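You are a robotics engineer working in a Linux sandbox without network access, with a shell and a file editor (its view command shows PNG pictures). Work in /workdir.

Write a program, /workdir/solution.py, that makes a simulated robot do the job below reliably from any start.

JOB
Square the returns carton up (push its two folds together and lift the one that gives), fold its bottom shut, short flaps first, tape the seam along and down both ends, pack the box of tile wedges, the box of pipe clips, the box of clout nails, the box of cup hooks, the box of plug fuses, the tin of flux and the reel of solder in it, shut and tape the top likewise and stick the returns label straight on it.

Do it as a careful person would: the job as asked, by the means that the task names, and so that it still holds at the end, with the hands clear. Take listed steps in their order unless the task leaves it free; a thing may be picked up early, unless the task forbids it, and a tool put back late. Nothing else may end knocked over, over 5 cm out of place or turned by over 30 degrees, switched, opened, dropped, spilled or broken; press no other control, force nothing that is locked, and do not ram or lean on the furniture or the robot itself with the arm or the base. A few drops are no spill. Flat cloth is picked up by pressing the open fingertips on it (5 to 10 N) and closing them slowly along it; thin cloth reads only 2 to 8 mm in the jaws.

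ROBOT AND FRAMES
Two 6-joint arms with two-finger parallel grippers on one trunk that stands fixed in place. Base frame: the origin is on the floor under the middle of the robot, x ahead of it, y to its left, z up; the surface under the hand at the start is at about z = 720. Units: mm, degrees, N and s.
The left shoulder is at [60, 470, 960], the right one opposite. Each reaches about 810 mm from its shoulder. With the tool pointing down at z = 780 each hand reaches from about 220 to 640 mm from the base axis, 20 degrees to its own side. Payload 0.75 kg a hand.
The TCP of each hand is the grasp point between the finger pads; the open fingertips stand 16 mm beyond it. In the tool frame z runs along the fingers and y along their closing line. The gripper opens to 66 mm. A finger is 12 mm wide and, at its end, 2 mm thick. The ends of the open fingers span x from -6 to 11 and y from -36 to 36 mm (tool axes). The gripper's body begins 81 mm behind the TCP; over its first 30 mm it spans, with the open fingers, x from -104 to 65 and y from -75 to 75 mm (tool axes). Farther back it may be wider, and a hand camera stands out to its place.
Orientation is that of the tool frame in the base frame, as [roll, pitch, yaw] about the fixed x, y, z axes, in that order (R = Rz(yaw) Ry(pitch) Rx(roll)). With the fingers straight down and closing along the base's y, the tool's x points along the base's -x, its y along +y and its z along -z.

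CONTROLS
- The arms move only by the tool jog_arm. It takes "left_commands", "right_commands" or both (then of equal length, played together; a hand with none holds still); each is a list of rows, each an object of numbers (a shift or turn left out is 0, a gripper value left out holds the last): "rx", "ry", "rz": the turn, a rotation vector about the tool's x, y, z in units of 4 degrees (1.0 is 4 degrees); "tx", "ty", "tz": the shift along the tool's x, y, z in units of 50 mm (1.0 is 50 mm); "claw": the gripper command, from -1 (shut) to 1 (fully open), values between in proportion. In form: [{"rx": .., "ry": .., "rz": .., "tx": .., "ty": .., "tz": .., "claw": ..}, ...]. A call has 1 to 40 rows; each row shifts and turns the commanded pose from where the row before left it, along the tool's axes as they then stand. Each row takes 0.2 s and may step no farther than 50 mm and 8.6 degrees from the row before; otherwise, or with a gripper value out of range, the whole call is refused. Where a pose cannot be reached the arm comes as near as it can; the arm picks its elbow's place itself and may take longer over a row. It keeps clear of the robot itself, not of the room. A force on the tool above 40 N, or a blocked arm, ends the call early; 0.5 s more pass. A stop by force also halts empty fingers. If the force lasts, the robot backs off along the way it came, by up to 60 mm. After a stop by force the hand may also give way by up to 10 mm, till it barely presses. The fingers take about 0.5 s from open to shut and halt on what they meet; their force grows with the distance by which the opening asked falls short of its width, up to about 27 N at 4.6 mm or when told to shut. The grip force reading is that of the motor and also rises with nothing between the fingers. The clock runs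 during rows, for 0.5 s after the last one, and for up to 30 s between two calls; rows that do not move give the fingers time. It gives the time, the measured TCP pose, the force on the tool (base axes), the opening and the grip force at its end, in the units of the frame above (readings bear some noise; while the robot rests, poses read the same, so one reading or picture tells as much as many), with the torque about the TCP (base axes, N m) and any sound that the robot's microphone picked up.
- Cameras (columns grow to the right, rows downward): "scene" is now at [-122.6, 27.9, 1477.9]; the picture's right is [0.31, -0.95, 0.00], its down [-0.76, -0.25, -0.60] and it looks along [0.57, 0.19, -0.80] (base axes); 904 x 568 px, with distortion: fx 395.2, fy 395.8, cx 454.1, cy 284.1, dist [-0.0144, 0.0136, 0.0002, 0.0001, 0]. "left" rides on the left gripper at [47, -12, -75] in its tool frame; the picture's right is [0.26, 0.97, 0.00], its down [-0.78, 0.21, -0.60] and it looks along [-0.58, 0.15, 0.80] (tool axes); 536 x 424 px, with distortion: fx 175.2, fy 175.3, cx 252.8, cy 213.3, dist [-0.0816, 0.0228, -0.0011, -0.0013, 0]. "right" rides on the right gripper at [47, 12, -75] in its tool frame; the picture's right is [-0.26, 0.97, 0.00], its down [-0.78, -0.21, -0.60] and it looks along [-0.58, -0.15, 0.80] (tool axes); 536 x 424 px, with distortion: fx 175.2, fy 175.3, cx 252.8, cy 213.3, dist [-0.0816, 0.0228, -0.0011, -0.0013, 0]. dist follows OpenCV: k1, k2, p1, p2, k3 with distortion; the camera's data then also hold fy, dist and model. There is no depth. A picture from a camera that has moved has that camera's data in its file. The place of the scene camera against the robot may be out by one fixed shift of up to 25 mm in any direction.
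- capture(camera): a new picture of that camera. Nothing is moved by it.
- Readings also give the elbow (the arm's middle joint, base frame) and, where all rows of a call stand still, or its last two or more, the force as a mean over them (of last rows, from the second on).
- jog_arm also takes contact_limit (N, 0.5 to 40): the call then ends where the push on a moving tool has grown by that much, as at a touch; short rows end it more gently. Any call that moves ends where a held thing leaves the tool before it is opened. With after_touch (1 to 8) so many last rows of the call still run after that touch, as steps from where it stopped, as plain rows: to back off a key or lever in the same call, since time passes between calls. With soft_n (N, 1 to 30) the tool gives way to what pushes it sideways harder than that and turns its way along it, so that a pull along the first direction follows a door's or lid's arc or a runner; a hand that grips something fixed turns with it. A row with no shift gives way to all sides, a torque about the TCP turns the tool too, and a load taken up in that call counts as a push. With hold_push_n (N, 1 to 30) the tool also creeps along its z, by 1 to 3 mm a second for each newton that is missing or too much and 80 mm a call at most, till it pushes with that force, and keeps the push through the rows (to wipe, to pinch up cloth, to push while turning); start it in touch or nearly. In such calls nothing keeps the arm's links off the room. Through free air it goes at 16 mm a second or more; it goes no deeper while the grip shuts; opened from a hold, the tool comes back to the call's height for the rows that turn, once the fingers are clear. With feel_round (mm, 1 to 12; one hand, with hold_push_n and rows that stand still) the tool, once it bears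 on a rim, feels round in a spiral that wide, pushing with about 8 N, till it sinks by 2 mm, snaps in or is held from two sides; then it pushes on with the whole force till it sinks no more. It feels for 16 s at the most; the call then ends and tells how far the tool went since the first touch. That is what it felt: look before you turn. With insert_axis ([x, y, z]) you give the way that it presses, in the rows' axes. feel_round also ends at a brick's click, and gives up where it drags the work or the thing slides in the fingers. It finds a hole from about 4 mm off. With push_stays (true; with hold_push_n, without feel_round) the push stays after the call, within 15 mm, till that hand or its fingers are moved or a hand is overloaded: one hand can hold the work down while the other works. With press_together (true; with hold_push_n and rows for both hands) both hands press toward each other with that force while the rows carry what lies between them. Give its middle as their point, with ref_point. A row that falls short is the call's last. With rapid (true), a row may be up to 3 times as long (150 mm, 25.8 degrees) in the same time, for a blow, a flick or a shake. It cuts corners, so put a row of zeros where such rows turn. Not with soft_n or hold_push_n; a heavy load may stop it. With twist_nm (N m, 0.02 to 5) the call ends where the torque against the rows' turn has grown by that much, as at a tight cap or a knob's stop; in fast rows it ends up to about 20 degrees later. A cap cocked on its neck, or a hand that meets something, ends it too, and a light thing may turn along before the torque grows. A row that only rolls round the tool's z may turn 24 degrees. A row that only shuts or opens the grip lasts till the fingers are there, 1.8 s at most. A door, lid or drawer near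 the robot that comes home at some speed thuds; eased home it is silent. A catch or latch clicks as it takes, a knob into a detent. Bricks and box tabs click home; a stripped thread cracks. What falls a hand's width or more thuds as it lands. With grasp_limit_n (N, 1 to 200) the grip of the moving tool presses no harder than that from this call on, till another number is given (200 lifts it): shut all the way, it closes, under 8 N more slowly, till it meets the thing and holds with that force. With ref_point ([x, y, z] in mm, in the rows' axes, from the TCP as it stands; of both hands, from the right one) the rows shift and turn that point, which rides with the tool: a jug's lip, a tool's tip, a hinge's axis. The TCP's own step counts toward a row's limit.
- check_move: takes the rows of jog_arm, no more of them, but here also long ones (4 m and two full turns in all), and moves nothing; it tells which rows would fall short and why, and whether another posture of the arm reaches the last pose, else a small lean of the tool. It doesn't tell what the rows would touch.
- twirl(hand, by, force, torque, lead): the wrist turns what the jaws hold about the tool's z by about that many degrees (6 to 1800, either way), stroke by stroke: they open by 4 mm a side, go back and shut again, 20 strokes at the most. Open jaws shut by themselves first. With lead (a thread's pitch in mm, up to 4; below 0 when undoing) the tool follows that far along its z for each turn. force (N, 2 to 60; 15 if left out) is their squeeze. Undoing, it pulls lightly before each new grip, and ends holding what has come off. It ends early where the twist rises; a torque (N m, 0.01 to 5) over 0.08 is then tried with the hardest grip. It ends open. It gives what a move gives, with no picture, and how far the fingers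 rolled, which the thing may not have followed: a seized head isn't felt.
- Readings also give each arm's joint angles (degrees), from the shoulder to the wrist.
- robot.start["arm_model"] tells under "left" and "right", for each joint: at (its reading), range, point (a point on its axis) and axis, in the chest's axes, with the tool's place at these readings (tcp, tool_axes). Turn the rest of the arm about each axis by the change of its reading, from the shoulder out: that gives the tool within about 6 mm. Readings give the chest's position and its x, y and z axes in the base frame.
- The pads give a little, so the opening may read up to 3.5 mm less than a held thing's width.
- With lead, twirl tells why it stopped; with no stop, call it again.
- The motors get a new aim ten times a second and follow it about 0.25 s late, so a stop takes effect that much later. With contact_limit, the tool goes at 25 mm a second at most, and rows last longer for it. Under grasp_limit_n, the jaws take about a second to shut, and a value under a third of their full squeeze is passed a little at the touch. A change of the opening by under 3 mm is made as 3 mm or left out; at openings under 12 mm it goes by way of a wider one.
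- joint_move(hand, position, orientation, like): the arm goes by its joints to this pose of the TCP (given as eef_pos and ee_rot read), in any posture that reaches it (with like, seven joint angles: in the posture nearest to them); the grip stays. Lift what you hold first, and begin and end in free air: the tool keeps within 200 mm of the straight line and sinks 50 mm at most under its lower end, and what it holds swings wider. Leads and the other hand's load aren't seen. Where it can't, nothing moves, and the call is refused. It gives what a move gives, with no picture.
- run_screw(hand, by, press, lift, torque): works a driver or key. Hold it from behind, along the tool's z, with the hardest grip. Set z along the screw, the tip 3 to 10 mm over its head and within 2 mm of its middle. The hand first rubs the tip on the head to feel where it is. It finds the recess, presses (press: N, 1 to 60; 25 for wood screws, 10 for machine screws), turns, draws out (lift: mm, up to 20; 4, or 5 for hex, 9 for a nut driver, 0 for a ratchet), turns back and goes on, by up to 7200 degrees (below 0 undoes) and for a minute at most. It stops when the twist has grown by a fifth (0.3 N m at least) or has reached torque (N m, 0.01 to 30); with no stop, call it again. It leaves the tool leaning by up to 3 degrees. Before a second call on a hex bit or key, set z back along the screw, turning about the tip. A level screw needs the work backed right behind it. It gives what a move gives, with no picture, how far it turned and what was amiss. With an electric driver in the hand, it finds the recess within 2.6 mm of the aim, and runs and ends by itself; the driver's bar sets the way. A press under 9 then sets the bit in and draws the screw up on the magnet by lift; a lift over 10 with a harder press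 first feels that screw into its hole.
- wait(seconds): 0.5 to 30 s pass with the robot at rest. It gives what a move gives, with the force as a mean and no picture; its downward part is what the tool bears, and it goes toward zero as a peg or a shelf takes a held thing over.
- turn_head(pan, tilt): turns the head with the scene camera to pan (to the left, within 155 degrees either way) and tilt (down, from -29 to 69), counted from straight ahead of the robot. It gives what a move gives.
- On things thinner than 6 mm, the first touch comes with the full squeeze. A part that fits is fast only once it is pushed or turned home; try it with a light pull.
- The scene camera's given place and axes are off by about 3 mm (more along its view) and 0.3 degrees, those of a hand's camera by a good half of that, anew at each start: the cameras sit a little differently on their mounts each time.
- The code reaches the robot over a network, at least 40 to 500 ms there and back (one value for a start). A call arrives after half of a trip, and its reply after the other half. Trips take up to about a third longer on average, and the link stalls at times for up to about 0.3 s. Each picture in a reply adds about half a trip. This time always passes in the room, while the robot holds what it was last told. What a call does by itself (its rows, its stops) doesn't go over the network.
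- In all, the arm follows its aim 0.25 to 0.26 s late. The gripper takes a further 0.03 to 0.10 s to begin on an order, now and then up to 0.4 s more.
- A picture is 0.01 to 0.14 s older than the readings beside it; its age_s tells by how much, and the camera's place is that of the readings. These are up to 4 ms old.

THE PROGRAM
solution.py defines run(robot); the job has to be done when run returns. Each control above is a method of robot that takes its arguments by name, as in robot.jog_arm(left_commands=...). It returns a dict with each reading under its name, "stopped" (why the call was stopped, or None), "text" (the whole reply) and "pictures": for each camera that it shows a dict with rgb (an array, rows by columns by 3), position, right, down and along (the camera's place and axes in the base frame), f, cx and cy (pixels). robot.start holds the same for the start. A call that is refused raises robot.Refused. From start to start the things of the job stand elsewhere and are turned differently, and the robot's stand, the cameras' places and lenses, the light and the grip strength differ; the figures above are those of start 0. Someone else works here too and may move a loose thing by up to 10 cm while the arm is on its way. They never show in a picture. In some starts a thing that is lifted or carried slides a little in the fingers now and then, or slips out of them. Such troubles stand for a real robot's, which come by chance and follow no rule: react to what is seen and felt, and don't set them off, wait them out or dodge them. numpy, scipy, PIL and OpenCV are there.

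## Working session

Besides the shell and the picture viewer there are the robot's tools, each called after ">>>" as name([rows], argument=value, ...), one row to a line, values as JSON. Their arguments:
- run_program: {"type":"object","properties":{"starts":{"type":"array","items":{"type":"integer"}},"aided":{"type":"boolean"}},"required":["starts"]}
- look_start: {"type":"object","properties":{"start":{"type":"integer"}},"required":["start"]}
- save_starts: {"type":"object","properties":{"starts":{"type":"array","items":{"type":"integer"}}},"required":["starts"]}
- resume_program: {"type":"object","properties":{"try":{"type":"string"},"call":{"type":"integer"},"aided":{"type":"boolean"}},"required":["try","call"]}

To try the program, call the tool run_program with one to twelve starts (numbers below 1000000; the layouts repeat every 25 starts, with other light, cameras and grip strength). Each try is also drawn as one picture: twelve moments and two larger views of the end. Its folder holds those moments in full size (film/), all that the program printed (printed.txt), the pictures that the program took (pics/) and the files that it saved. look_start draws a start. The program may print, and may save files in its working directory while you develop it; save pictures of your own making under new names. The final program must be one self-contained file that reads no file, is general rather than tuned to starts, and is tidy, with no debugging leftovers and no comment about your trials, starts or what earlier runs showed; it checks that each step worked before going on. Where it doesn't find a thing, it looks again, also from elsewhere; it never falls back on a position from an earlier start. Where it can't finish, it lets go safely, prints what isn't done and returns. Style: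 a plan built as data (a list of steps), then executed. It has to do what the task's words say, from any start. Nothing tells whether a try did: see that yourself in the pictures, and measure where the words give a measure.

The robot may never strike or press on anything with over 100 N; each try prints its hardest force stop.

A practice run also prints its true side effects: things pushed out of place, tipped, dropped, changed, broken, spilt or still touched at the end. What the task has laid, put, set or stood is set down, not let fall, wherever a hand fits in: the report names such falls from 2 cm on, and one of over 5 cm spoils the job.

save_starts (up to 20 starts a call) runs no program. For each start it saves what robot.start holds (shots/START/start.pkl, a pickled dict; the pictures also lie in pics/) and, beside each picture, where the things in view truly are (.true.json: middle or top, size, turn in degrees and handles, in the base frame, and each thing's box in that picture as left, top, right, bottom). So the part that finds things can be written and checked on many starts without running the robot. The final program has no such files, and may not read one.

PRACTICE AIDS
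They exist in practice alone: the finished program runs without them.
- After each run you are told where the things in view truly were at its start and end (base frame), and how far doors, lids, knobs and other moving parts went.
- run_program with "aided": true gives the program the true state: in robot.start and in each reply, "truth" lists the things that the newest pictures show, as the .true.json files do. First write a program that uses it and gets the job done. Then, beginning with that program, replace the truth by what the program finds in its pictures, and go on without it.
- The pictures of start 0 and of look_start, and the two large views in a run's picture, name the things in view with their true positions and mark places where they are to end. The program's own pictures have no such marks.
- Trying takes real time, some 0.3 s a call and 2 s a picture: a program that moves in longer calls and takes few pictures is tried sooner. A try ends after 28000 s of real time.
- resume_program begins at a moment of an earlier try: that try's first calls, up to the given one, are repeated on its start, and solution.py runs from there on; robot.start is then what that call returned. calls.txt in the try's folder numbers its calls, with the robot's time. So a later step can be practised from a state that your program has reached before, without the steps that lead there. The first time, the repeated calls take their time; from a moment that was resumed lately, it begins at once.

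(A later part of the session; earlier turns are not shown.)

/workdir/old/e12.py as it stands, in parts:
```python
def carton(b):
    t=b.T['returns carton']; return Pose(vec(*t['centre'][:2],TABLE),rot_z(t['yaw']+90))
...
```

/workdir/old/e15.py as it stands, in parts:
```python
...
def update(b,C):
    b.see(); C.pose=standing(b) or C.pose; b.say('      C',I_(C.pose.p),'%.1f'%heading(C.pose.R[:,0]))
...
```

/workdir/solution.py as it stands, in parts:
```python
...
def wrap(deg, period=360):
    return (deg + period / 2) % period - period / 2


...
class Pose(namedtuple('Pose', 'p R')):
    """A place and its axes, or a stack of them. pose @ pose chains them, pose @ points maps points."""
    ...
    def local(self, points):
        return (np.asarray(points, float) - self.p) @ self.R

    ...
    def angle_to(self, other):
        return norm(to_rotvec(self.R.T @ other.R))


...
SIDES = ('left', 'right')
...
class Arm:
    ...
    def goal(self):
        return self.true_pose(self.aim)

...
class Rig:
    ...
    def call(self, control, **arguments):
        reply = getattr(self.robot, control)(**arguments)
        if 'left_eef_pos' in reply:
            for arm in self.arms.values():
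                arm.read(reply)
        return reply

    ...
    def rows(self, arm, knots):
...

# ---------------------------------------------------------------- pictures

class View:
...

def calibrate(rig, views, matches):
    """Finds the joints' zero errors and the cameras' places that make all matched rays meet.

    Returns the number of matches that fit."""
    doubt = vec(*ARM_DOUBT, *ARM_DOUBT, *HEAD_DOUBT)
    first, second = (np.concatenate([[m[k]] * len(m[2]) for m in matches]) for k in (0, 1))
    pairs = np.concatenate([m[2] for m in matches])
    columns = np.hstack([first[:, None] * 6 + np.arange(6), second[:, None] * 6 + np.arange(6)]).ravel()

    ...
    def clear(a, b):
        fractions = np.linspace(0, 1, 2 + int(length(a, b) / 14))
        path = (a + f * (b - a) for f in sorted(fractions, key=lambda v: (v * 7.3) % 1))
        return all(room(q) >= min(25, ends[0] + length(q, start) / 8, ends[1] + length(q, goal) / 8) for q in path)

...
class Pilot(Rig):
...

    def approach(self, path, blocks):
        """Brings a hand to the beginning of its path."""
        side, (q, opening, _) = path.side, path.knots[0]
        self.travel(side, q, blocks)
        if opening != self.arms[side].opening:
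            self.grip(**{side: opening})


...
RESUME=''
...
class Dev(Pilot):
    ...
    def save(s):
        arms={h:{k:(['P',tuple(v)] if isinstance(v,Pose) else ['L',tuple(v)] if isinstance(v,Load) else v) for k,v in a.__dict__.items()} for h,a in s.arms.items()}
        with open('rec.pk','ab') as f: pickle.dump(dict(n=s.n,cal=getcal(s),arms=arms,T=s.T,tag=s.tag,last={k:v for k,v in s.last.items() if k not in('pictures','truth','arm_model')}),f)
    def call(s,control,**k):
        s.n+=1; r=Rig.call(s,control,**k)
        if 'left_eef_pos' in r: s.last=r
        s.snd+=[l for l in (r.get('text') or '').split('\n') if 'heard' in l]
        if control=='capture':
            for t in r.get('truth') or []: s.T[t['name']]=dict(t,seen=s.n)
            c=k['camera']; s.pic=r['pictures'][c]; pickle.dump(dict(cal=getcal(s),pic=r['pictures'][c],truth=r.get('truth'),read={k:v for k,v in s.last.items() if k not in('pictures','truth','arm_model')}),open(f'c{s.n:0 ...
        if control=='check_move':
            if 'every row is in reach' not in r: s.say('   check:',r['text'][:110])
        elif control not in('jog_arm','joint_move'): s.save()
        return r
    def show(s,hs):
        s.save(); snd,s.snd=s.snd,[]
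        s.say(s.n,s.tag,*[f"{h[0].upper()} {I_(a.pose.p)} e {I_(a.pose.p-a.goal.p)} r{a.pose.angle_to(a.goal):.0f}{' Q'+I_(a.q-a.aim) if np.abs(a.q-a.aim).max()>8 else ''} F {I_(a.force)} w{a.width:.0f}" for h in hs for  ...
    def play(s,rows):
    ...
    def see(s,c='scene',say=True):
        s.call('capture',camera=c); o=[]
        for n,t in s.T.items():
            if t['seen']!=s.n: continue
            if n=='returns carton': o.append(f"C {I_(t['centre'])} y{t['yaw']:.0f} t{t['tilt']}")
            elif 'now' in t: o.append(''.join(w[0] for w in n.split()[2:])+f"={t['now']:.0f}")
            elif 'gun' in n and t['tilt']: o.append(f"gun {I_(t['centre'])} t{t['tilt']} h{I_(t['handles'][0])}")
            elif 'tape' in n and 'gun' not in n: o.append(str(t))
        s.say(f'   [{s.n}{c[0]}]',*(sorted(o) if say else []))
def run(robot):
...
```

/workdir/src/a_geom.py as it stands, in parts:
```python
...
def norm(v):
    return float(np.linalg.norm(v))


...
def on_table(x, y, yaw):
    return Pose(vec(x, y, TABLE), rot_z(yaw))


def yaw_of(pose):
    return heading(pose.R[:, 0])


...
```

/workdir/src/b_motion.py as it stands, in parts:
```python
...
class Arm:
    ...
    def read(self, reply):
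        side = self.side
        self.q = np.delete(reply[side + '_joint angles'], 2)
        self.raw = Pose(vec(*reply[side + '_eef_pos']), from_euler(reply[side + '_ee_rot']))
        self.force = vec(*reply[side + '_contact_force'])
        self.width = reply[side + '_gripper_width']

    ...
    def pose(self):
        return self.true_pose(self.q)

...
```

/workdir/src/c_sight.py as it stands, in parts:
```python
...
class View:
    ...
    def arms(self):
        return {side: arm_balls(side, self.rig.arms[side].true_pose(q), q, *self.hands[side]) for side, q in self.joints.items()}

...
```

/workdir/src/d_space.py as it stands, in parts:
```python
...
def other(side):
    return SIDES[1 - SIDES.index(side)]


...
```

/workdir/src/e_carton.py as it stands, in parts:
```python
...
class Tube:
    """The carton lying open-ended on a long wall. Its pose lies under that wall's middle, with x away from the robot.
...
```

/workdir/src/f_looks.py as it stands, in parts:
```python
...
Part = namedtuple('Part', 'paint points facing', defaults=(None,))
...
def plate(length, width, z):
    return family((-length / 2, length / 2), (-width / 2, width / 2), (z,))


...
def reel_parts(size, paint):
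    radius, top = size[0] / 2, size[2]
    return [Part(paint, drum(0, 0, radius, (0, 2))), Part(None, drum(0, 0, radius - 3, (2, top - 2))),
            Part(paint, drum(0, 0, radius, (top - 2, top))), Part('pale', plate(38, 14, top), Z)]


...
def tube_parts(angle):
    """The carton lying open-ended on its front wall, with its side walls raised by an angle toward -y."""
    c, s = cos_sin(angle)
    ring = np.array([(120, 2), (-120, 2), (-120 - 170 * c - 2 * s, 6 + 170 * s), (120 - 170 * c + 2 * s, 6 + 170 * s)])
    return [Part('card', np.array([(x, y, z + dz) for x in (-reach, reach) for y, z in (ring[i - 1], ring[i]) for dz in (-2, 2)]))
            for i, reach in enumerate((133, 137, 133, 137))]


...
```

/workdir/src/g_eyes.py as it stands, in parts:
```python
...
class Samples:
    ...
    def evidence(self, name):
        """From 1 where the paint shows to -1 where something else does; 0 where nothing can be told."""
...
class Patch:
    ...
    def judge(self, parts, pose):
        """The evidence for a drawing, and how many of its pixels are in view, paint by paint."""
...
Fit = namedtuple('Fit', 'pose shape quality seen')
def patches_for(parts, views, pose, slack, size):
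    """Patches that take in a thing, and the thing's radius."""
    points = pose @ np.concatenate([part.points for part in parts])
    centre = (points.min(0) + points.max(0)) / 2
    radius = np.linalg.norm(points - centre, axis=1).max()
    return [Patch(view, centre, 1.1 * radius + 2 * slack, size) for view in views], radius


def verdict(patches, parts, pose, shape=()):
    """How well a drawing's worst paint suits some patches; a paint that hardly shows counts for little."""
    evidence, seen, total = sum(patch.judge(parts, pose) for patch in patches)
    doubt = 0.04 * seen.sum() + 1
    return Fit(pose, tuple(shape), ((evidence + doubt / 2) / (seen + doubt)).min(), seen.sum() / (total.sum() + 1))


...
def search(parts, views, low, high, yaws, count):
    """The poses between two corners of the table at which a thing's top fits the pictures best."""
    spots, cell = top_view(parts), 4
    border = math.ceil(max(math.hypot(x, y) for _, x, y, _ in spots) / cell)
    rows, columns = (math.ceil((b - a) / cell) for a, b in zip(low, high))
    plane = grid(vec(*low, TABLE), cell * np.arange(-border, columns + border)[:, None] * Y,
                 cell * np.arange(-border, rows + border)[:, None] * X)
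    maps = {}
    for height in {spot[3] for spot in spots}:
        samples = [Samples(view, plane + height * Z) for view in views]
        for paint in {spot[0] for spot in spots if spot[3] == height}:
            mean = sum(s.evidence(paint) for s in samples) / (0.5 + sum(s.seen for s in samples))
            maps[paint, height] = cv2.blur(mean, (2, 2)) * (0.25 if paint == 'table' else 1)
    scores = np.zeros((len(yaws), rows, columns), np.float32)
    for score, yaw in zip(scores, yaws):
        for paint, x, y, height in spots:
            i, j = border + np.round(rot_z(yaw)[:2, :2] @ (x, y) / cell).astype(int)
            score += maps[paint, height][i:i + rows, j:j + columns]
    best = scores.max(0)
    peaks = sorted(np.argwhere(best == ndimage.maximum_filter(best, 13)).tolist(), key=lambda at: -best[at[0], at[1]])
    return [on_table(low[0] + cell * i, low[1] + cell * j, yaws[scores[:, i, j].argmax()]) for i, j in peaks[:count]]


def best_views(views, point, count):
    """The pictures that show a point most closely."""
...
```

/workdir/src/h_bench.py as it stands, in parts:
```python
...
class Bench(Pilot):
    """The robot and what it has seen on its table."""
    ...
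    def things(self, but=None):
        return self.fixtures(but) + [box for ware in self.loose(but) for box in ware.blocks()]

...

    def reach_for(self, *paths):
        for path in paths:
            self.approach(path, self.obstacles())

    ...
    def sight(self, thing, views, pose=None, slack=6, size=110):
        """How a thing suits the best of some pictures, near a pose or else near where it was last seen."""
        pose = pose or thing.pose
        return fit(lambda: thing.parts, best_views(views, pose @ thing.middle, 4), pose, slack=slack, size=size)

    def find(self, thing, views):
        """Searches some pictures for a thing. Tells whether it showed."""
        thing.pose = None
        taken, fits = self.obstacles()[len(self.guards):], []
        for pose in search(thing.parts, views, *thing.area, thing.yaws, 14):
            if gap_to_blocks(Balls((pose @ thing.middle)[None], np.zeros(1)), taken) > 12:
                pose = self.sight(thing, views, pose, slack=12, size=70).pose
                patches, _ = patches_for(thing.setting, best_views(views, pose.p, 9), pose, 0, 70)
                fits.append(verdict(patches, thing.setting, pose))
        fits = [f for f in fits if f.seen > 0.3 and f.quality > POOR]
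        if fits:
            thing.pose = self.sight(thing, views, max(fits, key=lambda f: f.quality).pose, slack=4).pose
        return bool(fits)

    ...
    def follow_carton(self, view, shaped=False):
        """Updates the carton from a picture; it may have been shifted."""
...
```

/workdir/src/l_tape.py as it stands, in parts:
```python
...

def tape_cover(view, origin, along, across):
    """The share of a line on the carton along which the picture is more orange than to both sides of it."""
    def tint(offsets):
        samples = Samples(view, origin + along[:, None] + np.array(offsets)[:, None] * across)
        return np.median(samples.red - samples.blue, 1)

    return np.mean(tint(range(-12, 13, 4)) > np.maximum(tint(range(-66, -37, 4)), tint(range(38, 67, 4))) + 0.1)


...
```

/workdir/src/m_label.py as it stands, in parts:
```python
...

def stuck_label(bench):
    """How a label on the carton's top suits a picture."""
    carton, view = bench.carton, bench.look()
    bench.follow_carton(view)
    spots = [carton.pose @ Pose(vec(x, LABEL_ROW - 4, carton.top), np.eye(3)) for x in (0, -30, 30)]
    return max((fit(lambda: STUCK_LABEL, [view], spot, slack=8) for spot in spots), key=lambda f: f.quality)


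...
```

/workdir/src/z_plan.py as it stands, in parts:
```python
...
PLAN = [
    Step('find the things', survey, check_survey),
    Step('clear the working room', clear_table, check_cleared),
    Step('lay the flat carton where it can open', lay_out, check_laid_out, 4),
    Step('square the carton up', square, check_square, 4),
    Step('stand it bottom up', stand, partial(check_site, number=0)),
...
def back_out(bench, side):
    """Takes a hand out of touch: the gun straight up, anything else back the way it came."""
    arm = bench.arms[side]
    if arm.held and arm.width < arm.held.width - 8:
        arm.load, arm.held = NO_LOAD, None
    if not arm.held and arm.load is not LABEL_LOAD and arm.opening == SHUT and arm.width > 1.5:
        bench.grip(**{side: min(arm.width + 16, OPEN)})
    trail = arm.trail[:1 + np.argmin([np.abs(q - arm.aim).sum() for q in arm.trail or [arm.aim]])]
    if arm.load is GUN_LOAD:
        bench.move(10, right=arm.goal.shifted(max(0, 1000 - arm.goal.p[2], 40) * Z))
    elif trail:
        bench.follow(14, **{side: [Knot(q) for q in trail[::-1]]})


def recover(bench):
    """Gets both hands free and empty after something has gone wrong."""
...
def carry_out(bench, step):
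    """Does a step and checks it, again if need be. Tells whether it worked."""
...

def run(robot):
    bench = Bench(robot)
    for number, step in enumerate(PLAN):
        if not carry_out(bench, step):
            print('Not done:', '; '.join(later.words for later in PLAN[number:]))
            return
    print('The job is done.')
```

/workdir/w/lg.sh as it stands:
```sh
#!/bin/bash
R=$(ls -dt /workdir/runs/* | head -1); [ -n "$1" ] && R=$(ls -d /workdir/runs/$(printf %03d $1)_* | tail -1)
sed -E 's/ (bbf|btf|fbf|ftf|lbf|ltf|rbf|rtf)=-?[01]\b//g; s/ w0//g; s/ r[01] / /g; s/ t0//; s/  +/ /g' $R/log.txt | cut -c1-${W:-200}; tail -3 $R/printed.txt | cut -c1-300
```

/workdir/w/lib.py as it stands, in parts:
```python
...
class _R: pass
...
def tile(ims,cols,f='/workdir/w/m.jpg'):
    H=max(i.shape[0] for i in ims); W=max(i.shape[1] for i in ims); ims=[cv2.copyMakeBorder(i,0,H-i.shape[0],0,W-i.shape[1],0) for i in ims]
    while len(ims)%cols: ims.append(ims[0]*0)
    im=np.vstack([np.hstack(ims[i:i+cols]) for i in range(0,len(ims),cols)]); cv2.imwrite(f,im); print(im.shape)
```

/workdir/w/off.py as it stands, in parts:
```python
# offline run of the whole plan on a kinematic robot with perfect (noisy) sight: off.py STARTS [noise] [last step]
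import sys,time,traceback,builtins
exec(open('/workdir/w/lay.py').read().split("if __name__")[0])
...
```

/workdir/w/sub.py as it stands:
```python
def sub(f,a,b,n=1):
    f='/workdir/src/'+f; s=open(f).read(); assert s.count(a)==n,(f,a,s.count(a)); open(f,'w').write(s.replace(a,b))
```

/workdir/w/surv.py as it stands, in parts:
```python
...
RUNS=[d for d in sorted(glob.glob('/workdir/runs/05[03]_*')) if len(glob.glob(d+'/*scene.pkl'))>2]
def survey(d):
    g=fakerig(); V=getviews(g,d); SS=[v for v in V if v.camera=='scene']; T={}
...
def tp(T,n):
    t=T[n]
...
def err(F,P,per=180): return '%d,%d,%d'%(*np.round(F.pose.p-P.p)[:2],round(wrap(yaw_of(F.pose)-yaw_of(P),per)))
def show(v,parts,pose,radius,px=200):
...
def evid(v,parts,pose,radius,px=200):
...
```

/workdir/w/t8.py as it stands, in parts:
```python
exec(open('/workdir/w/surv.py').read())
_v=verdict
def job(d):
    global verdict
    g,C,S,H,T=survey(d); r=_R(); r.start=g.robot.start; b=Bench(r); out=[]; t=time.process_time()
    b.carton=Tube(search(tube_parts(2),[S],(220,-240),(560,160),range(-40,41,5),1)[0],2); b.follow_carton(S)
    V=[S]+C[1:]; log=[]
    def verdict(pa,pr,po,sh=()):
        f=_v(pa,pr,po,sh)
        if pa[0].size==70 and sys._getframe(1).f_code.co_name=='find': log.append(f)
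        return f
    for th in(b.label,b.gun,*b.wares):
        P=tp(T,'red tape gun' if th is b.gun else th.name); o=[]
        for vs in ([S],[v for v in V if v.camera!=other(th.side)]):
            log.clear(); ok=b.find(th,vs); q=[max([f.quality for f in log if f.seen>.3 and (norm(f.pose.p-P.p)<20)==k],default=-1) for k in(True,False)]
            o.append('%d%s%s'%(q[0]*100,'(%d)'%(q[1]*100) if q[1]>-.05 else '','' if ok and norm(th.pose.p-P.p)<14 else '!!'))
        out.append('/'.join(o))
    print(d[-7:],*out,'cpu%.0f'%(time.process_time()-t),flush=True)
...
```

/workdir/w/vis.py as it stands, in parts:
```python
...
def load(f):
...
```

```bash
cd /workdir; export OMP_NUM_THREADS=1 OPENBLAS_NUM_THREADS=1; cat > w/t9.py <<'P'
exec(open('/workdir/w/surv.py').read())
ims=[]
for st,k,multi in eval(sys.argv[1]):
    d=[d for d in RUNS if d.endswith('start%d'%st)][0]
    g,C,S,H,T=survey(d); r=_R(); r.start=g.robot.start; b=Bench(r); th=(b.label,b.gun,*b.wares)[k]; P=tp(T,'red tape gun' if th is b.gun else th.name)
    b.carton=Tube(search(tube_parts(2),[S],(220,-240),(560,160),range(-40,41,5),1)[0],2); b.follow_carton(S)
    for t in (b.label,b.gun,*b.wares)[:k]: t.pose=tp(T,'red tape gun' if t is b.gun else t.name)
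    V=[v for v in [S]+C[1:] if v.camera!=other(th.side)] if multi else [S]; rows=[]
    for i,p in enumerate(search(th.parts,V,*th.area,th.yaws,14)):
        f=b.sight(th,V,p,slack=12,size=70); v=verdict(patches_for(th.setting,best_views(V,f.pose.p,9),f.pose,0,70)[0],th.setting,f.pose)
        rows.append((v.quality,i,p,v))
    near=min(rows,key=lambda r:norm(r[2].p-P.p)); false=max((r for r in rows if norm(r[3].pose.p-P.p)>20 and r[3].seen>.3),key=lambda r:r[0])
    print(st,th.name,*['#%d %s->%s q%.2f s%.1f;'%(i,err(Fit(p,0,0,0),P),err(f,P),q,f.seen) for q,i,p,f in(near,false)])
    rad=130 if k==0 else 200 if k==1 else 65
    for r in(near,false): p=r[3].pose; v=best_views(V,p.p,1)[0]; ims+=[show(v,th.setting,p,rad,160),evid(v,th.setting,p,rad,160)]
tile(ims,8)
P
python3 w/t9.py "[(0,5,1),(18,4,1),(19,1,1),(19,7,1),(16,8,1),(21,8,0),(30,8,0),(3,0,0),(0,0,1),(23,2,1)]"
```

```text
0 box of cup hooks #1 2,2,2->1,0,-1 q0.48 s0.2; #8 334,-70,17->324,-67,-5 q-0.14 s0.7;
18 box of clout nails #2 -1,5,-6->1,5,-2 q0.48 s0.2; #1 -85,-111,-81->-86,-117,-85 q0.09 s0.3;
19 tape gun #0 2,10,-3->4,-7,1 q0.49 s0.2; #9 138,46,-51->139,46,-52 q-0.62 s0.3;Traceback (most recent call last):
  File "/workdir/w/t9.py", line 12, in <module>
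    near=min(rows,key=lambda r:norm(r[2].p-P.p)); false=max((r for r in rows if norm(r[3].pose.p-P.p)>20 and r[3].seen>.3),key=lambda r:r[0])
                                                        ~~~^^^^^^^^^^^^^^^^^^^^^^^^^^^^^^^^^^^^^^^^^^^^^^^^^^^^^^^^^^^^^^^^^^^^^^^^^^^^^^^^^^
ValueError: max() iterable argument is empty
```

View /workdir/w/m.jpg

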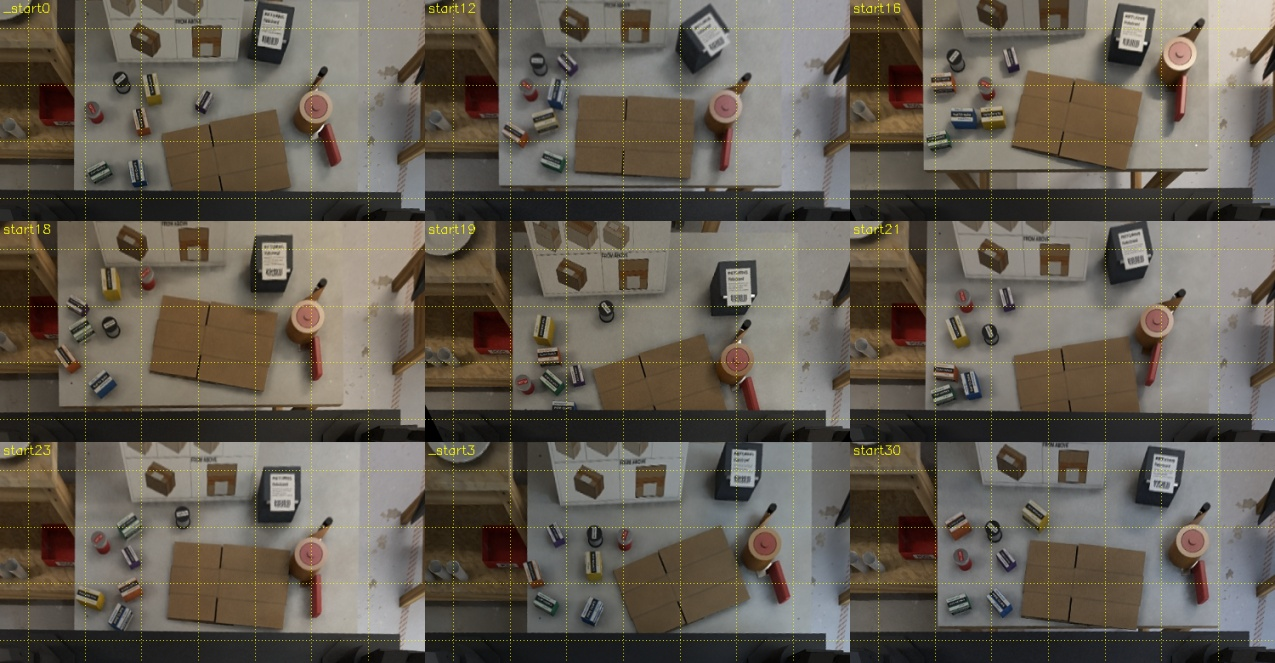

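```bash
cd /workdir; export OMP_NUM_THREADS=1 OPENBLAS_NUM_THREADS=1; python3 - <<'P'
exec(open('/workdir/w/sub.py').read())
sub('g_eyes.py',"""    evidence, seen, total = sum(patch.judge(parts, pose) for patch in patches)
    doubt = 0.04 * seen.sum() + 1
    return Fit(pose, tuple(shape), ((evidence + doubt / 2) / (seen + doubt)).min(), seen.sum() / (total.sum() + 1))
""","""    evidence, seen, total = np.array([patch.judge(parts, pose) for patch in patches]).swapaxes(0, 1)
    doubt = 0.04 * seen.sum() + 1
    quality = (evidence.sum(0) + doubt / 2) / (seen.sum(0) + doubt)
    return Fit(pose, tuple(shape), quality.min(), (seen.sum(1) / (total.sum(1) + 1)).max())
""")
P
python3 w/t9.py "[(16,8,1),(21,8,0),(30,8,0),(18,8,0),(3,0,0),(0,0,1),(30,0,0),(19,7,0)]"
```

```text
16 reel of solder #0 9,6,-6->6,3,0 q0.24 s1.0; #13 -119,42,69->-90,48,-48 q0.25 s1.0;
21 reel of solder #0 5,-5,5->2,-7,-2 q0.29 s1.0; #11 201,-21,35->197,-25,39 q0.29 s1.0;
30 reel of solder #0 5,4,-4->3,3,0 q0.22 s1.0; #4 -259,-8,-4->-250,-3,-9 q0.27 s1.0;
18 reel of solder #0 2,6,3->1,5,2 q0.26 s1.0; #4 14,102,3->10,104,2 q0.35 s1.0;
3 returns label #0 8,-3,3->3,-3,0 q0.75 s1.0; #4 -72,21,57->14,-25,87 q0.53 s1.0;
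0 returns label #0 4,-2,3->-3,-4,-1 q0.60 s1.0; #5 28,46,-15->25,-9,-2 q0.42 s1.0;
30 returns label #0 9,4,2->4,2,0 q0.64 s1.0; #7 -83,-80,62->-5,-24,52 q0.50 s1.0;
19 tin of flux #0 -21,-23,30->-23,-25,33 q-0.23 s1.0; #0 -21,-23,30->-23,-25,33 q-0.23 s1.0;
(640, 1280, 3)
```

View /workdir/w/m.jpg

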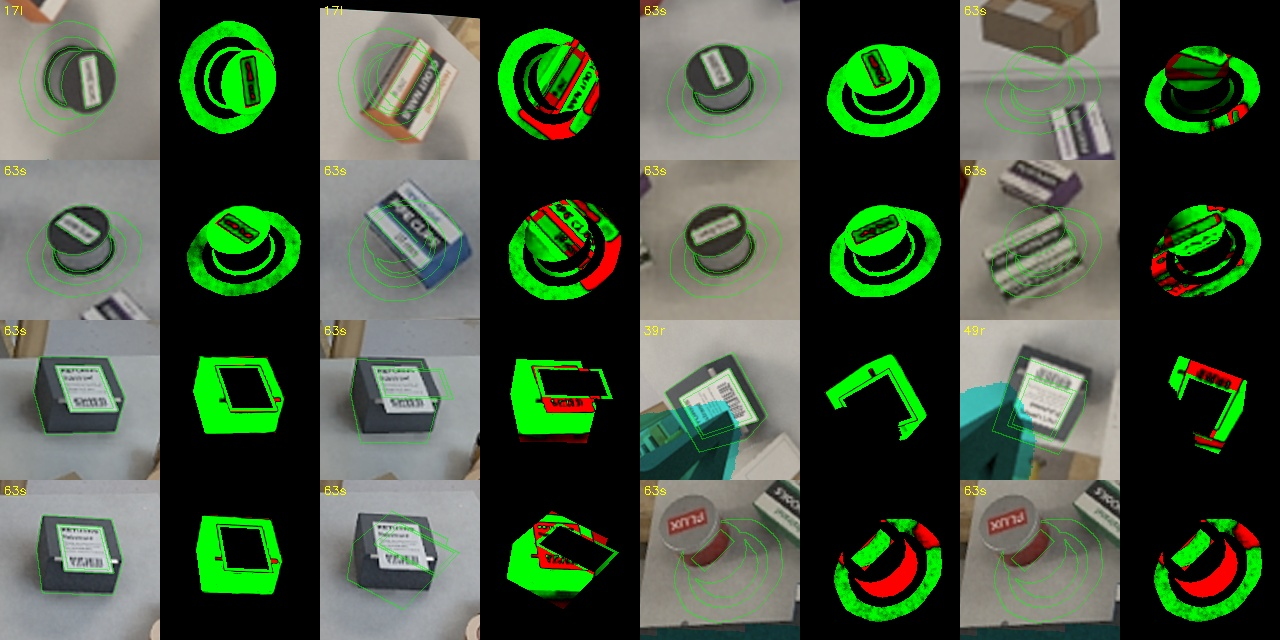

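```bash
cd /workdir; export OMP_NUM_THREADS=1 OPENBLAS_NUM_THREADS=1; python3 - <<'P'
exec(open('/workdir/w/sub.py').read())
sub('f_looks.py',"Part('pale', plate(38, 14, top), Z)]","Part('pale', plate(38, 14, top)), Part(None, plate(32, 8, top))]")
sub('g_eyes.py',"ndimage.maximum_filter(best, 13)","ndimage.maximum_filter(best, 9)")
sub('h_bench.py',"thing.yaws, 14):","thing.yaws, 20):")
P
python3 w/t8.py
```

```text
_start0 66(58)/59(41) 49/48 58(18)/55(6) 45(15)/52 54(13)/57(-1) 45(7)/48(2) 60(25)/48 79/67 28(18)/33(16) cpu20
start12 67(13)/61(21) 46/55 23(8)/40(22) 45/57(-4) 54(-4)/52(0) 50(9)/54(18) 50(39)/53(5) 77/71 24(15)/28(17) cpu23
start16 72(38)/52(27) 41/46 51(18)/42(6) 30(1)/43(7) 53(0)/35 49(6)/50(0) 60(5)/54(5) 73/54 32(28)/19(-1) cpu21
start18 68(43)/68(12) 56/54 51(45)/57(1) 49(30)/44(5) 42(49)!!/48 40(13)/49(18) 50(46)/52(11) 61/56 14(17)!!/27(20) cpu24
start19 74(57)/69(33) 46/48(12) 47(16)/50(21) 47(0)/43(22) 56(12)/33(23) 53(3)/59(7) 56(11)/39 70/69 39(17)/33(0) cpu23
start21 60(26)/57(38) 46/45(-1) 57(20)/59 37(14)/45(-4) 45(16)/45 43(16)/29 56(18)/57 80/72 27(26)/37(12) cpu23
start23 69(26)/61(22) 32/48 50(35)/62(20) 39(39)/32(19) 47(25)/38(22) 47(7)/43 54(15)/59 80/73 33(17)/37(11) cpu23
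_start3 75(53)/67(33) 45/48 58(8)/54 44(16)/52(-2) 36(12)/52 55(6)/48(17) 61(7)/64 75/57 35(11)/36(11) cpu22
start30 64(59)/60(51) 46/51 49(36)/34 47(39)/48(-4) 45(1)/50(19) 49(19)/57(7) 48(13)/51(6) 79/70 17(23)!!/33(8) cpu18
```

```bash
cd /workdir; export OMP_NUM_THREADS=1 OPENBLAS_NUM_THREADS=1; python3 - <<'P'
exec(open('/workdir/w/sub.py').read())
sub('f_looks.py',"Part('pale', plate(38, 14, top)), Part(None, plate(32, 8, top))]","Part(None, plate(40, 16, top))]")
P
python3 w/t8.py | awk '{print $1,$10}'; python3 w/t6.py | grep wares
```

```text
start12 90(64)/87(48)
_start0 91(60)/86(37)
start16 69(57)/69(61)
start18 88(58)/87(45)
start19 86(68)/78(64)
start21 92(51)/85(51)
start23 77(49)/73(48)
_start3 61(66)!!/72(58)
start30 74(46)/72(47)
      wares scene 0.66/1.0 0.52/1.0 0.60/1.0 0.50/1.0 0.65/1.0 0.83/1.0 0.96/1.0  hover 0.63 0.50 0.55 0.50 0.64 0.65 0.95 carton 0.94
      wares scene 0.23/1.0 0.45/1.0 0.58/1.0 0.56/1.0 0.53/1.0 0.81/1.0 0.96/1.0  hover 0.57 0.57 0.50 0.50 0.60 0.80 0.98 carton 0.92
      wares scene 0.60/1.0 0.52/1.0 0.53/1.0 0.53/1.0 0.64/1.0 0.81/1.0 0.97/1.0  hover 0.66 0.50 0.50 0.50 0.68 0.61 0.97 carton 0.93
      wares scene 0.55/1.0 0.50/1.0 0.47/1.0 0.50/1.0 0.54/1.0 0.73/1.0 0.95/1.0  hover 0.54 0.50 0.40 0.46 0.65 0.69 0.98 carton 0.94
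      wares scene 0.67/1.0 0.54/0.5 0.59/1.0 0.55/1.0 0.63/1.0 0.76/1.0 0.97/1.0  hover 0.62 0.32 0.52 0.50 0.50 0.65 0.90 carton 0.89
      wares scene 0.61/1.0 0.49/1.0 0.51/1.0 0.48/1.0 0.60/1.0 0.84/1.0 0.97/1.0  hover 0.61 0.49 0.50 0.49 0.67 0.72 0.98 carton 0.94
      wares scene 0.54/1.0 0.41/1.0 0.50/1.0 0.50/1.0 0.60/1.0 0.84/1.0 0.96/1.0  hover 0.60 0.44 -0.12 0.65 0.69 0.58 0.67 carton 0.93
      wares scene 0.62/1.0 0.47/1.0 0.57/1.0 0.57/1.0 0.67/1.0 0.83/1.0 0.96/1.0  hover 0.60 0.50 0.50 0.50 0.74 0.71 0.98 carton 0.94
      wares scene 0.55/1.0 0.53/1.0 0.46/1.0 0.53/1.0 0.56/1.0 0.84/1.0 0.97/1.0  hover 0.43 0.50 0.50 0.56 0.54 0.74 0.97 carton 0.92
```

```bash
cd /workdir; df -h . | tail -1; du -sh runs; ls runs/054_start18 | head; ls runs/054_start18/pics | head -5; head -5 runs/054_start18/calls.txt; ls runs/053_start3/pics | head -4; cat runs/053_start3/pics/*scene.json | head -c 600; python3 -c "
import pickle,glob
x=pickle.load(open(sorted(glob.glob('runs/049_start7/c*scene.pkl'))[-1],'rb'))
for t in x['truth']: print(str(t)[:260])"
```

```text
/dev/vda        252G  3.3G   78G   5% /
1.8G	runs
calls.txt
film
film.png
log.txt
pics
printed.txt
rec.pk
solution.py
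000_left.json
000_left.png
000_right.json
000_right.png
000_scene.json
1 0.1 s check_move
2 5.2 s jog_arm
3 6.1 s joint_move
4 7.3 s jog_arm
5 8.1 s jog_arm
000_left.json
000_left.png
000_right.json
000_right.png
{"position": [-111.1, -3.9, 1487.0], "right": [-0.0403, -0.9992, 0.0], "down": [-0.7378, 0.0297, -0.6744], "along": [0.6738, -0.0272, -0.7384], "f": 354.7, "cx": 454.1, "cy": 284.1, "fy": 355.2, "dist": [-0.0144, 0.0136, 0.0002, 0.0001, 0], "model": "radial", "age_s": 0.08}{"position": [-116.7, -8.0, 1480.0], "right": [-0.0885, -0.9961, 0.0], "down": [-0.7837, 0.0696, -0.6172], "along": [0.6148, -0.0546, -0.7868], "f": 354.7, "cx": 454.1, "cy": 284.1, "fy": 355.2, "dist": [-0.0144, 0.0136, 0.0002, 0.0001, 0], "model": "radial", "age_s": 0.09}{"position": [-116.7, -8.0, 1480.0], "right": [-0.08{'name': 'returns carton', 'centre': [397.0, 50.0, 772.0], 'size': [240.0, 101.0, 4.0], 'yaw': -32.0, 'tilt': 90, 'foot_top_z': [722.0, 823.0]}
{'name': 'returns label', 'centre': [335.0, -56.0, 825.0], 'size': [76.0, 114.0, 0.0], 'yaw': -122.0, 'tilt': 0, 'foot_top_z': [825.0, 826.0]}
{'name': 'returns carton right top flap', 'centre': [419.0, -67.0, 819.0], 'handles': [[389.0, -49.0, 819.0]], 'moves': 'turns', 'axis': [-0.51, -0.86, 0.0], 'pivot': [456.0, -89.0, 819.0], 'now': 89.9, 'shut_open': [90.0, 0.0]}
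{'name': 'returns carton front top flap', 'centre': [374.0, 14.0, 823.0], 'handles': [[355.0, -16.0, 823.0]], 'moves': 'turns', 'axis': [0.85, -0.53, 0.0], 'pivot': [397.0, 50.0, 823.0], 'now': 90.1, 'shut_open': [90.0, 0.0]}
{'name': 'returns carton right wall', 'centre': [456.0, -89.0, 772.0], 'moves': 'turns', 'axis': [0.0, 0.0, -1.0], 'pivot': [498.0, -15.0, 772.0], 'now': 88.5, 'shut_open': [90.0, 0.0]}
{'name': 'returns carton back top flap', 'centre': [331.0, -62.0, 823.0], 'handles': [[350.0, -33.0, 823.0]], 'moves': 'turns', 'axis': [-0.85, 0.53, 0.0], 'pivot': [308.0, -99.0, 823.0], 'now': 90.1, 'shut_open': [90.0, 0.0]}
{'name': 'returns carton left top flap', 'centre': [286.0, 18.0, 819.0], 'handles': [[316.0, 1.0, 819.0]], 'moves': 'turns', 'axis': [0.51, 0.86, 0.0], 'pivot': [249.0, 40.0, 819.0], 'now': 89.9, 'shut_open': [90.0, 0.0]}
{'name': 'returns carton back wall', 'centre': [308.0, -99.0, 772.0], 'moves': 'turns', 'axis': [0.0, 0.0, -1.0], 'pivot': [411.0, -161.0, 772.0], 'now': 91.5, 'shut_open': [90.0, 0.0]}
{'name': 'returns carton left wall', 'centre': [249.0, 40.0, 772.0], 'moves': 'turns', 'axis': [0.0, 0.0, -1.0], 'pivot': [207.0, -34.0, 772.0], 'now': 88.5, 'shut_open': [90.0, 0.0]}
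{'name': 'red tape gun', 'centre': [431.0, -528.0, 749.0], 'size': [307.0, 125.0, 58.0], 'yaw': 4.0, 'tilt': 0, 'foot_top_z': [720.0, 778.0], 'handles': [[338.0, -551.0, 749.0]]}
{'name': 'carton leaflet', 'centre': [779.0, -40.0, 853.0], 'size': [420.0, 193.0, 265.0], 'yaw': -90.0, 'tilt': 0, 'foot_top_z': [720.0, 985.0]}
{'name': 'label feeder', 'centre': [641.0, -395.0, 757.0], 'size': [120.0, 118.0, 75.0], 'yaw': -90.0, 'tilt': 0, 'foot_top_z': [720.0, 795.0]}
```

```bash
cd /workdir; cat > src/dev.py <<'P'

# ======== DEV ONLY
import pickle,base64,time,traceback,io,sys
I_=lambda v:','.join('%d'%round(x) for x in v)
P_=lambda P:I_([*P.p[:2],yaw_of(P)])
def getcal(s): return [s.left.zero,s.left.base,s.left.mount,s.right.zero,s.right.base,s.right.mount,s.head_shift,s.head_mount]
class PK(pickle.Pickler):
    def persistent_id(s,o):
        if isinstance(o,type) and globals().get(o.__name__) is o and o.__module__==Pose.__module__: return o.__name__
        if isinstance(o,Thing): return 'thing:'+o.name
        if isinstance(o,Load):
            for n in('NO_LOAD','GUN_LOAD','LABEL_LOAD'):
                if o is globals()[n]: return n
class UPK(pickle.Unpickler):
    def persistent_load(s,n): return s.things[n[6:]] if n.startswith('thing:') else globals()[n]
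class Dev(Bench):
    def __init__(s,robot):
        s.n=0; s.snd=[]; s.log=open('log.txt','w'); s.T={}; s.last=robot.start; s.tag=''; s.first=0
        if not RESUME: Bench.__init__(s,robot); return
        class R: start=None
        u=UPK(io.BytesIO(base64.b64decode(RESUME))); last=pickle.load(io.BytesIO(base64.b64decode(RESUME0))); R.start=last; Bench.__init__(s,R); s.robot=robot
        u.things={t.name:t for t in(s.gun,s.label,*s.wares)}; st=u.load()
        for h in SIDES: s.arms[h].__dict__.update(st['arms'][h].__dict__)
        for n,d in st['things'].items(): u.things[n].__dict__.update(d)
        s.__dict__.update(st['own']); s.last=last
    def keep(s,i):
        s.first=i; skip=('robot','log','arms','left','right','wares','gun','label','last')
        st=dict(arms=s.arms,things={t.name:{k:v for k,v in t.__dict__.items() if k in('pose','slot','last')} for t in(s.gun,s.label,*s.wares)},own={k:v for k,v in s.__dict__.items() if k not in skip})
        f=io.BytesIO(); PK(f).dump(st); pickle.dump((s.n,f.getvalue(),pickle.dumps(s.plain())),open(f'state{i:02d}.pk','wb'))
    def plain(s): return {k:v for k,v in s.last.items() if k not in('pictures','truth','arm_model')}
    def say(s,*a): print(*a,file=s.log,flush=True)
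    def call(s,control,**k):
        s.n+=1
        try: r=Bench.call(s,control,**k)
        except s.robot.Refused as e: s.say('   REFUSED',control,str(e)[:200]); raise
        if 'left_eef_pos' in r: s.last=r
        if r.get('heard'): s.snd.append('heard:'+r['heard'][:60])
        if control=='capture':
            for t in r.get('truth') or []: s.T[t['name']]=dict(t,seen=s.n)
            c=k['camera']; pickle.dump(dict(cal=getcal(s),pic=r['pictures'][c],truth=r.get('truth'),read=s.plain(),whites=dict(s.whites)),open(f'c{s.n:03d}_{c}.pkl','wb'))
            o=[]
            for n,t in s.T.items():
                if t['seen']!=s.n or c!='scene': continue
                if n=='returns carton': o.append(f"C {I_(t['centre'])} y{t['yaw']:.0f} t{t['tilt']}")
                elif 'now' in t: o.append(''.join(w[0] for w in n.split()[2:])+f"={t['now']:.0f}")
            s.say(f'   [{s.n}{c[0]}]',*sorted(o))
        return r
    def show(s,hs):
        snd,s.snd=s.snd,[]; f=sys._getframe(2)
        while f.f_code.co_name in('play','follow','tread','move','approach','reach_for','retreat','grip'): f=f.f_back
        s.say(s.n,s.tag or f.f_code.co_name,*[f"{h[0].upper()} {I_(a.pose.p)} e {I_(a.pose.p-a.goal.p)} r{a.pose.angle_to(a.goal):.0f}{' Q'+I_(a.q-a.aim) if np.abs(a.q-a.aim).max()>8 else ''} F {I_(a.force)} w{a.width:.0f}" for h in hs for a in [s.arms[h]]],*snd); s.tag=''
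    def play(s,rows,tries=3):
        try: Bench.play(s,rows,tries)
        except Trouble as e: s.say('   TROUBLE',str(e)[:150]); s.show(list(rows)); raise
        s.show(list(rows))
    def grip(s,**k): Bench.grip(s,**k); s.tag='grip'; s.show(list(k))
    def true(s,th):
        t=s.T.get('red tape gun' if th is s.gun else th.name)
        if not t or not th.pose: return ''
        P=on_table(*t['handles'][0][:2],t['yaw']) if th is s.gun else on_table(*t['centre'][:2],t['yaw']+90*(th is s.label))
        return 'err '+I_([*(th.pose.p-P.p)[:2],wrap(yaw_of(th.pose)-yaw_of(P),1 if getattr(th,'round',0) else 180)])
    def sight(s,*a,**k): s.lastfit=Bench.sight(s,*a,**k); return s.lastfit
    def check_from_hand(s,th,side):
        was=th.pose
        try: Bench.check_from_hand(s,th,side)
        finally: s.say('   hand sees',th.name,'q%.2f'%s.lastfit.quality,P_(was),'->',P_(s.lastfit.pose),s.true(th))
    def find(s,th,views):
        ok=Bench.find(s,th,views); s.say('   find',th.name,len(views),ok and P_(th.pose)+' q%.2f'%s.lastfit.quality,s.true(th)); return ok
    def sight_carton(s,*a,**k): f=Bench.sight_carton(s,*a,**k); s.say('   carton',P_(s.carton.pose),'->',P_(f.pose),I_(f.shape),'q%.2f'%f.quality); return f
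def _wrap(name,tell):
    f=globals()[name]
    def g(*a,**k): r=f(*a,**k); tell(r,*a); return r
    globals()[name]=g
B=[]
_wrap('tape_cover',lambda r,*a:B[0].say('   cover %.2f'%r))
_wrap('stuck_label',lambda r,*a:B[0].say('   label',I_([*B[0].carton.pose.local(r.pose.p)[:2],wrap(yaw_of(r.pose)-yaw_of(B[0].carton.pose),180)]),'q%.2f'%r.quality))
_wrap('calibrate',lambda r,*a:B[0].say('   calibrated',r))
def run(robot):
    b=Dev(robot); B[:]=[b]; globals()['print']=lambda *a,**k:(__import__('builtins').print(*a,**k),k or b.say('!!',*a))
    try:
        for i,step in list(enumerate(PLAN))[b.first:LAST+1]:
            b.keep(i); b.say(f"== {i} {step.words} n={b.n} t={b.last.get('t',0):.0f} cpu={time.process_time():.0f}")
            if ONCE: step=step._replace(tries=ONCE)
            if not carry_out(b,step): print('FAILED at',i); give_up(b); return
        b.keep(i+1); b.say(f"== end n={b.n} t={b.last.get('t',0):.0f} cpu={time.process_time():.0f}"); print('done')
    except Exception: b.say(traceback.format_exc()[-900:]); print('CRASH',traceback.format_exc()[-200:])
P
cat > w/b.sh <<'P'
#!/bin/bash
# b.sh LAST ONCE [RUNDIR STEP] : build a dev solution.py (stop after step LAST; ONCE=max tries or 0; resume at STEP)
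cd /workdir
python3 - "$@" <<'Q'
import sys,pickle,base64,glob
a=b=''
if len(sys.argv)>3:
    d=sorted(glob.glob(f'runs/{sys.argv[3]}*'))[-1]; n,a,b=pickle.load(open(f'{d}/state{int(sys.argv[4]):02d}.pk','rb')); a,b=(base64.b64encode(x).decode() for x in(a,b)); print('resume',d[5:],'call',n)
src=''.join(open(f).read() for f in sorted(glob.glob('src/[a-z]_*.py')))+f'\nLAST,ONCE={sys.argv[1]},{sys.argv[2]}\nRESUME={a!r}\nRESUME0={b!r}\n'+open('src/dev.py').read()
compile(src,'solution.py','exec'); open('solution.py','w').write(src)
Q
python3 -m pyflakes solution.py 2>/dev/null | head
P
python3 - <<'P'
exec(open('/workdir/w/sub.py').read())
sub('z_plan.py','''def run(robot):''','''def give_up(bench):
    """Lets go of whatever a hand still has, low over the table, and takes the hands clear."""
    recover(bench)


def run(robot):''')
sub('z_plan.py',"""            print('Not done:',""","""            give_up(bench)
            print('Not done:',""")
P
w/b.sh 99 1; python3 -c "import pyflakes"
```

```text
Traceback (most recent call last):
  File "<string>", line 1, in <module>
    import pyflakes
ModuleNotFoundError: No module named 'pyflakes'
```

>>> run_program(starts=[7], aided=true)

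```text
start 7: the program ran to its end; ended at 267 s after 100 calls; force stops 0; side effects: none; picture: runs/055_start7/film.png
truly, at the start (base frame, mm): returns carton middle [390.0, -75.0, 722.0], turned -90.0 degrees; box of tile wedges middle [391.0, 173.0, 738.0], turned -16.0 degrees; returns carton inside top [345.0, -75.0, 808.0], turned -90.0 degrees; box of pipe clips middle [247.0, 144.0, 737.0], turned -10.0 degrees; box of clout nails middle [556.0, 247.0, 736.0], turned 45.0 degrees; box of cup hooks middle [244.0, 295.0, 734.0], turned -54.0 degrees; box of plug fuses middle [572.0, -89.0, 731.0], turned -177.0 degrees; tin of flux middle [621.0, 72.0, 737.0], turned -66.0 degrees; reel of solder middle [452.0, 312.0, 734.0], turned -78.0 degrees; returns label middle [615.0, -395.0, 795.0], turned -90.0 degrees; returns carton front bottom flap middle [296.0, -75.0, 722.0], turned to 0.0 degrees (shut 90.0, open 0.0); returns carton left bottom flap middle [300.0, -40.0, 729.0], turned to 0.0 degrees (shut 90.0, open 0.0); returns carton left wall middle [390.0, -40.0, 729.0], turned to 2.0 degrees (shut 90.0, open 0.0); returns carton back bottom flap middle [296.0, -245.0, 732.0], turned to 0.0 degrees (shut 90.0, open 0.0); returns carton back wall middle [390.0, -245.0, 732.0], turned to 178.0 degrees (shut 90.0, open 0.0); returns carton left top flap middle [480.0, -40.0, 729.0], turned to 0.0 degrees (shut 90.0, open 0.0)
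truly, at the end (base frame, mm): returns carton middle [391.0, -79.0, 722.0], turned -89.0 degrees; box of tile wedges middle [391.0, 173.0, 738.0], turned -16.0 degrees; returns carton inside top [347.0, -80.0, 808.0], turned -89.0 degrees; box of pipe clips middle [363.0, 275.0, 737.0], turned -34.0 degrees; box of clout nails middle [556.0, 247.0, 736.0], turned 45.0 degrees; box of cup hooks middle [244.0, 295.0, 734.0], turned -54.0 degrees; box of plug fuses middle [305.0, -460.0, 731.0], turned -178.0 degrees; tin of flux middle [621.0, 72.0, 737.0], turned -66.0 degrees; reel of solder middle [452.0, 312.0, 734.0], turned -78.0 degrees; returns label middle [615.0, -395.0, 795.0], turned -90.0 degrees; red tape gun middle [424.0, -523.0, 749.0], turned 5.0 degrees; returns carton back bottom flap middle [301.0, -251.0, 732.0], turned to 0.0 degrees (shut 90.0, open 0.0); returns carton back wall middle [395.0, -249.0, 732.0], turned to 178.0 degrees (shut 90.0, open 0.0); returns carton back top flap middle [488.0, -247.0, 732.0], turned to 0.0 degrees (shut 90.0, open 0.0)
truly, parts that move: returns carton front bottom flap turns from 90 (shut) to 0 (open) degrees: 0 at the start, 0 to 0 on the way, 0 at the end; returns carton left bottom flap turns from 90 (shut) to 0 (open) degrees: 0 at the start, 0 to 0 on the way, 0 at the end; returns carton left wall turns from 90 (shut) to 0 (open) degrees: 2 at the start, 2 to 2 on the way, 2 at the end; returns carton back bottom flap turns from 90 (shut) to 0 (open) degrees: 0 at the start, 0 to 0 on the way, 0 at the end; returns carton back wall turns from 90 (shut) to 0 (open) degrees: 178 at the start, 178 to 178 on the way, 178 at the end; returns carton left top flap turns from 90 (shut) to 0 (open) degrees: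 0 at the start, 0 to 0 on the way, 0 at the end; returns carton back top flap turns from 90 (shut) to 0 (open) degrees: 0 at the start, 0 to 0 on the way, 0 at the end; returns carton front top flap turns from 90 (shut) to 0 (open) degrees: 0 at the start, 0 to 0 on the way, 0 at the end
square the carton up: stopped in row 14 (right hand): the arm was blocked; the commanded pose is now the measured one
FAILED at 3
```

```bash
cd /workdir; w/lg.sh | grep -v 'travel\|^ \[' 
```

```text
== 0 find the things n=0 t=0 cpu=1
 calibrated 12650
 carton 380,-76,0 -> 388,-76,1 -2 q0.92
 find returns label 13 608,-394,1 q0.71 err -7,1,1
 find tape gun 13 325,-547,5 q0.58 err -7,1,0
 find box of tile wedges 13 387,174,164 q0.57 err -4,1,0
 find box of pipe clips 13 243,145,170 q0.44 err -4,1,0
 find box of clout nails 13 553,248,44 q0.50 err -3,1,-1
 find box of cup hooks 13 240,296,126 q0.46 err -4,1,0
 find box of plug fuses 13 568,-86,5 q0.49 err -4,3,2
 find tin of flux 13 617,74,114 q0.74 err -4,2,0
 find reel of solder 13 447,312,104 q0.86 err -5,0,0
 carton 388,-76,1 -> 388,-76,1 -2 q0.93
== 1 clear the working room n=58 t=140 cpu=42
60 grip L 244,141,839 e 0,-3,-1 F -2,3,1 w66
 hand sees box of pipe clips q0.32 242,145,170 -> 243,145,170 err -4,1,0
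62 convey L 243,145,751 e -2,0,1 F 0,2,2 w66
63 grip L 243,145,750 e -3,1,0 F -1,2,3 w46
64 convey L 246,145,841 e 0,0,1 F 0,-1,-4 w46
66 convey L 358,276,751 e 1,1,2 F 0,0,2 w46
67 grip L 357,277,750 e 0,2,1 F 0,0,1 w56
68 convey L 356,277,842 e -1,2,2 F 0,-1,-2 w56
 carton 388,-76,1 -> 388,-76,1 -2 q0.92
72 grip R 562,-84,837 e 0,3,4 F -4,-4,0 w56
 hand sees box of plug fuses q0.67 568,-87,5 -> 568,-88,3 err -4,1,0
74 convey R 559,-87,745 e -2,2,1 F -4,-4,1 w56
75 grip R 561,-87,744 e 0,2,1 F -2,-3,2 w39
76 convey R 561,-88,835 e 1,1,2 F 0,0,-2 w39
78 convey R 294,-461,746 e 0,0,2 F -9,-1,25 w39
79 grip R 295,-461,746 e 1,1,2 F 0,0,0 w48
80 convey R 293,-462,833 e -1,-1,0 F 1,0,-3 w48
 carton 388,-76,1 -> 388,-76,1 -2 q0.92
 carton 388,-76,1 -> 388,-76,1 -2 q0.92
== 2 lay the flat carton where it can open n=83 t=230 cpu=45
 carton 388,-76,1 -> 388,-76,1 -2 q0.92
 carton 388,-76,1 -> 388,-76,1 -2 q0.92
== 3 square the carton up n=85 t=230 cpu=46
 carton 388,-76,1 -> 388,-76,1 -2 q0.92
88 grip L 385,59,794 e -1,-4,-2 F -1,0,1
90 grip R 394,-349,807 e 2,1,-1 F 1,0,2 w66
91 square L 384,54,734 e -2,1,-1 F -2,2,2 R 393,-345,748 e 1,-5,0 F -9,-7,15 w66
 TROUBLE stopped in row 14 (right hand): the arm was blocked; the commanded pose is now the measured one
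92 square L 380,47,735 e 0,0,0 F 0,1,2 R 396,-343,764 e 0,0,0 F 1,-2,-1 w66
!! square the carton up: stopped in row 14 (right hand): the arm was blocked; the commanded pose is now the measured one
93 back_out R 391,-348,807 e -2,2,-1 F 0,0,-3 w66
94 back_out L 388,61,804 e 2,-2,9 F 3,-2,-3
!! FAILED at 3
99 back_out R 311,-475,1058 e -1,-1,4 F -3,0,-1 w66
100 back_out L 305,476,1052 e -2,2,1 F 1,1,1
square the carton up: stopped in row 14 (right hand): the arm was blocked; the commanded pose is now the measured one
FAILED at 3
```

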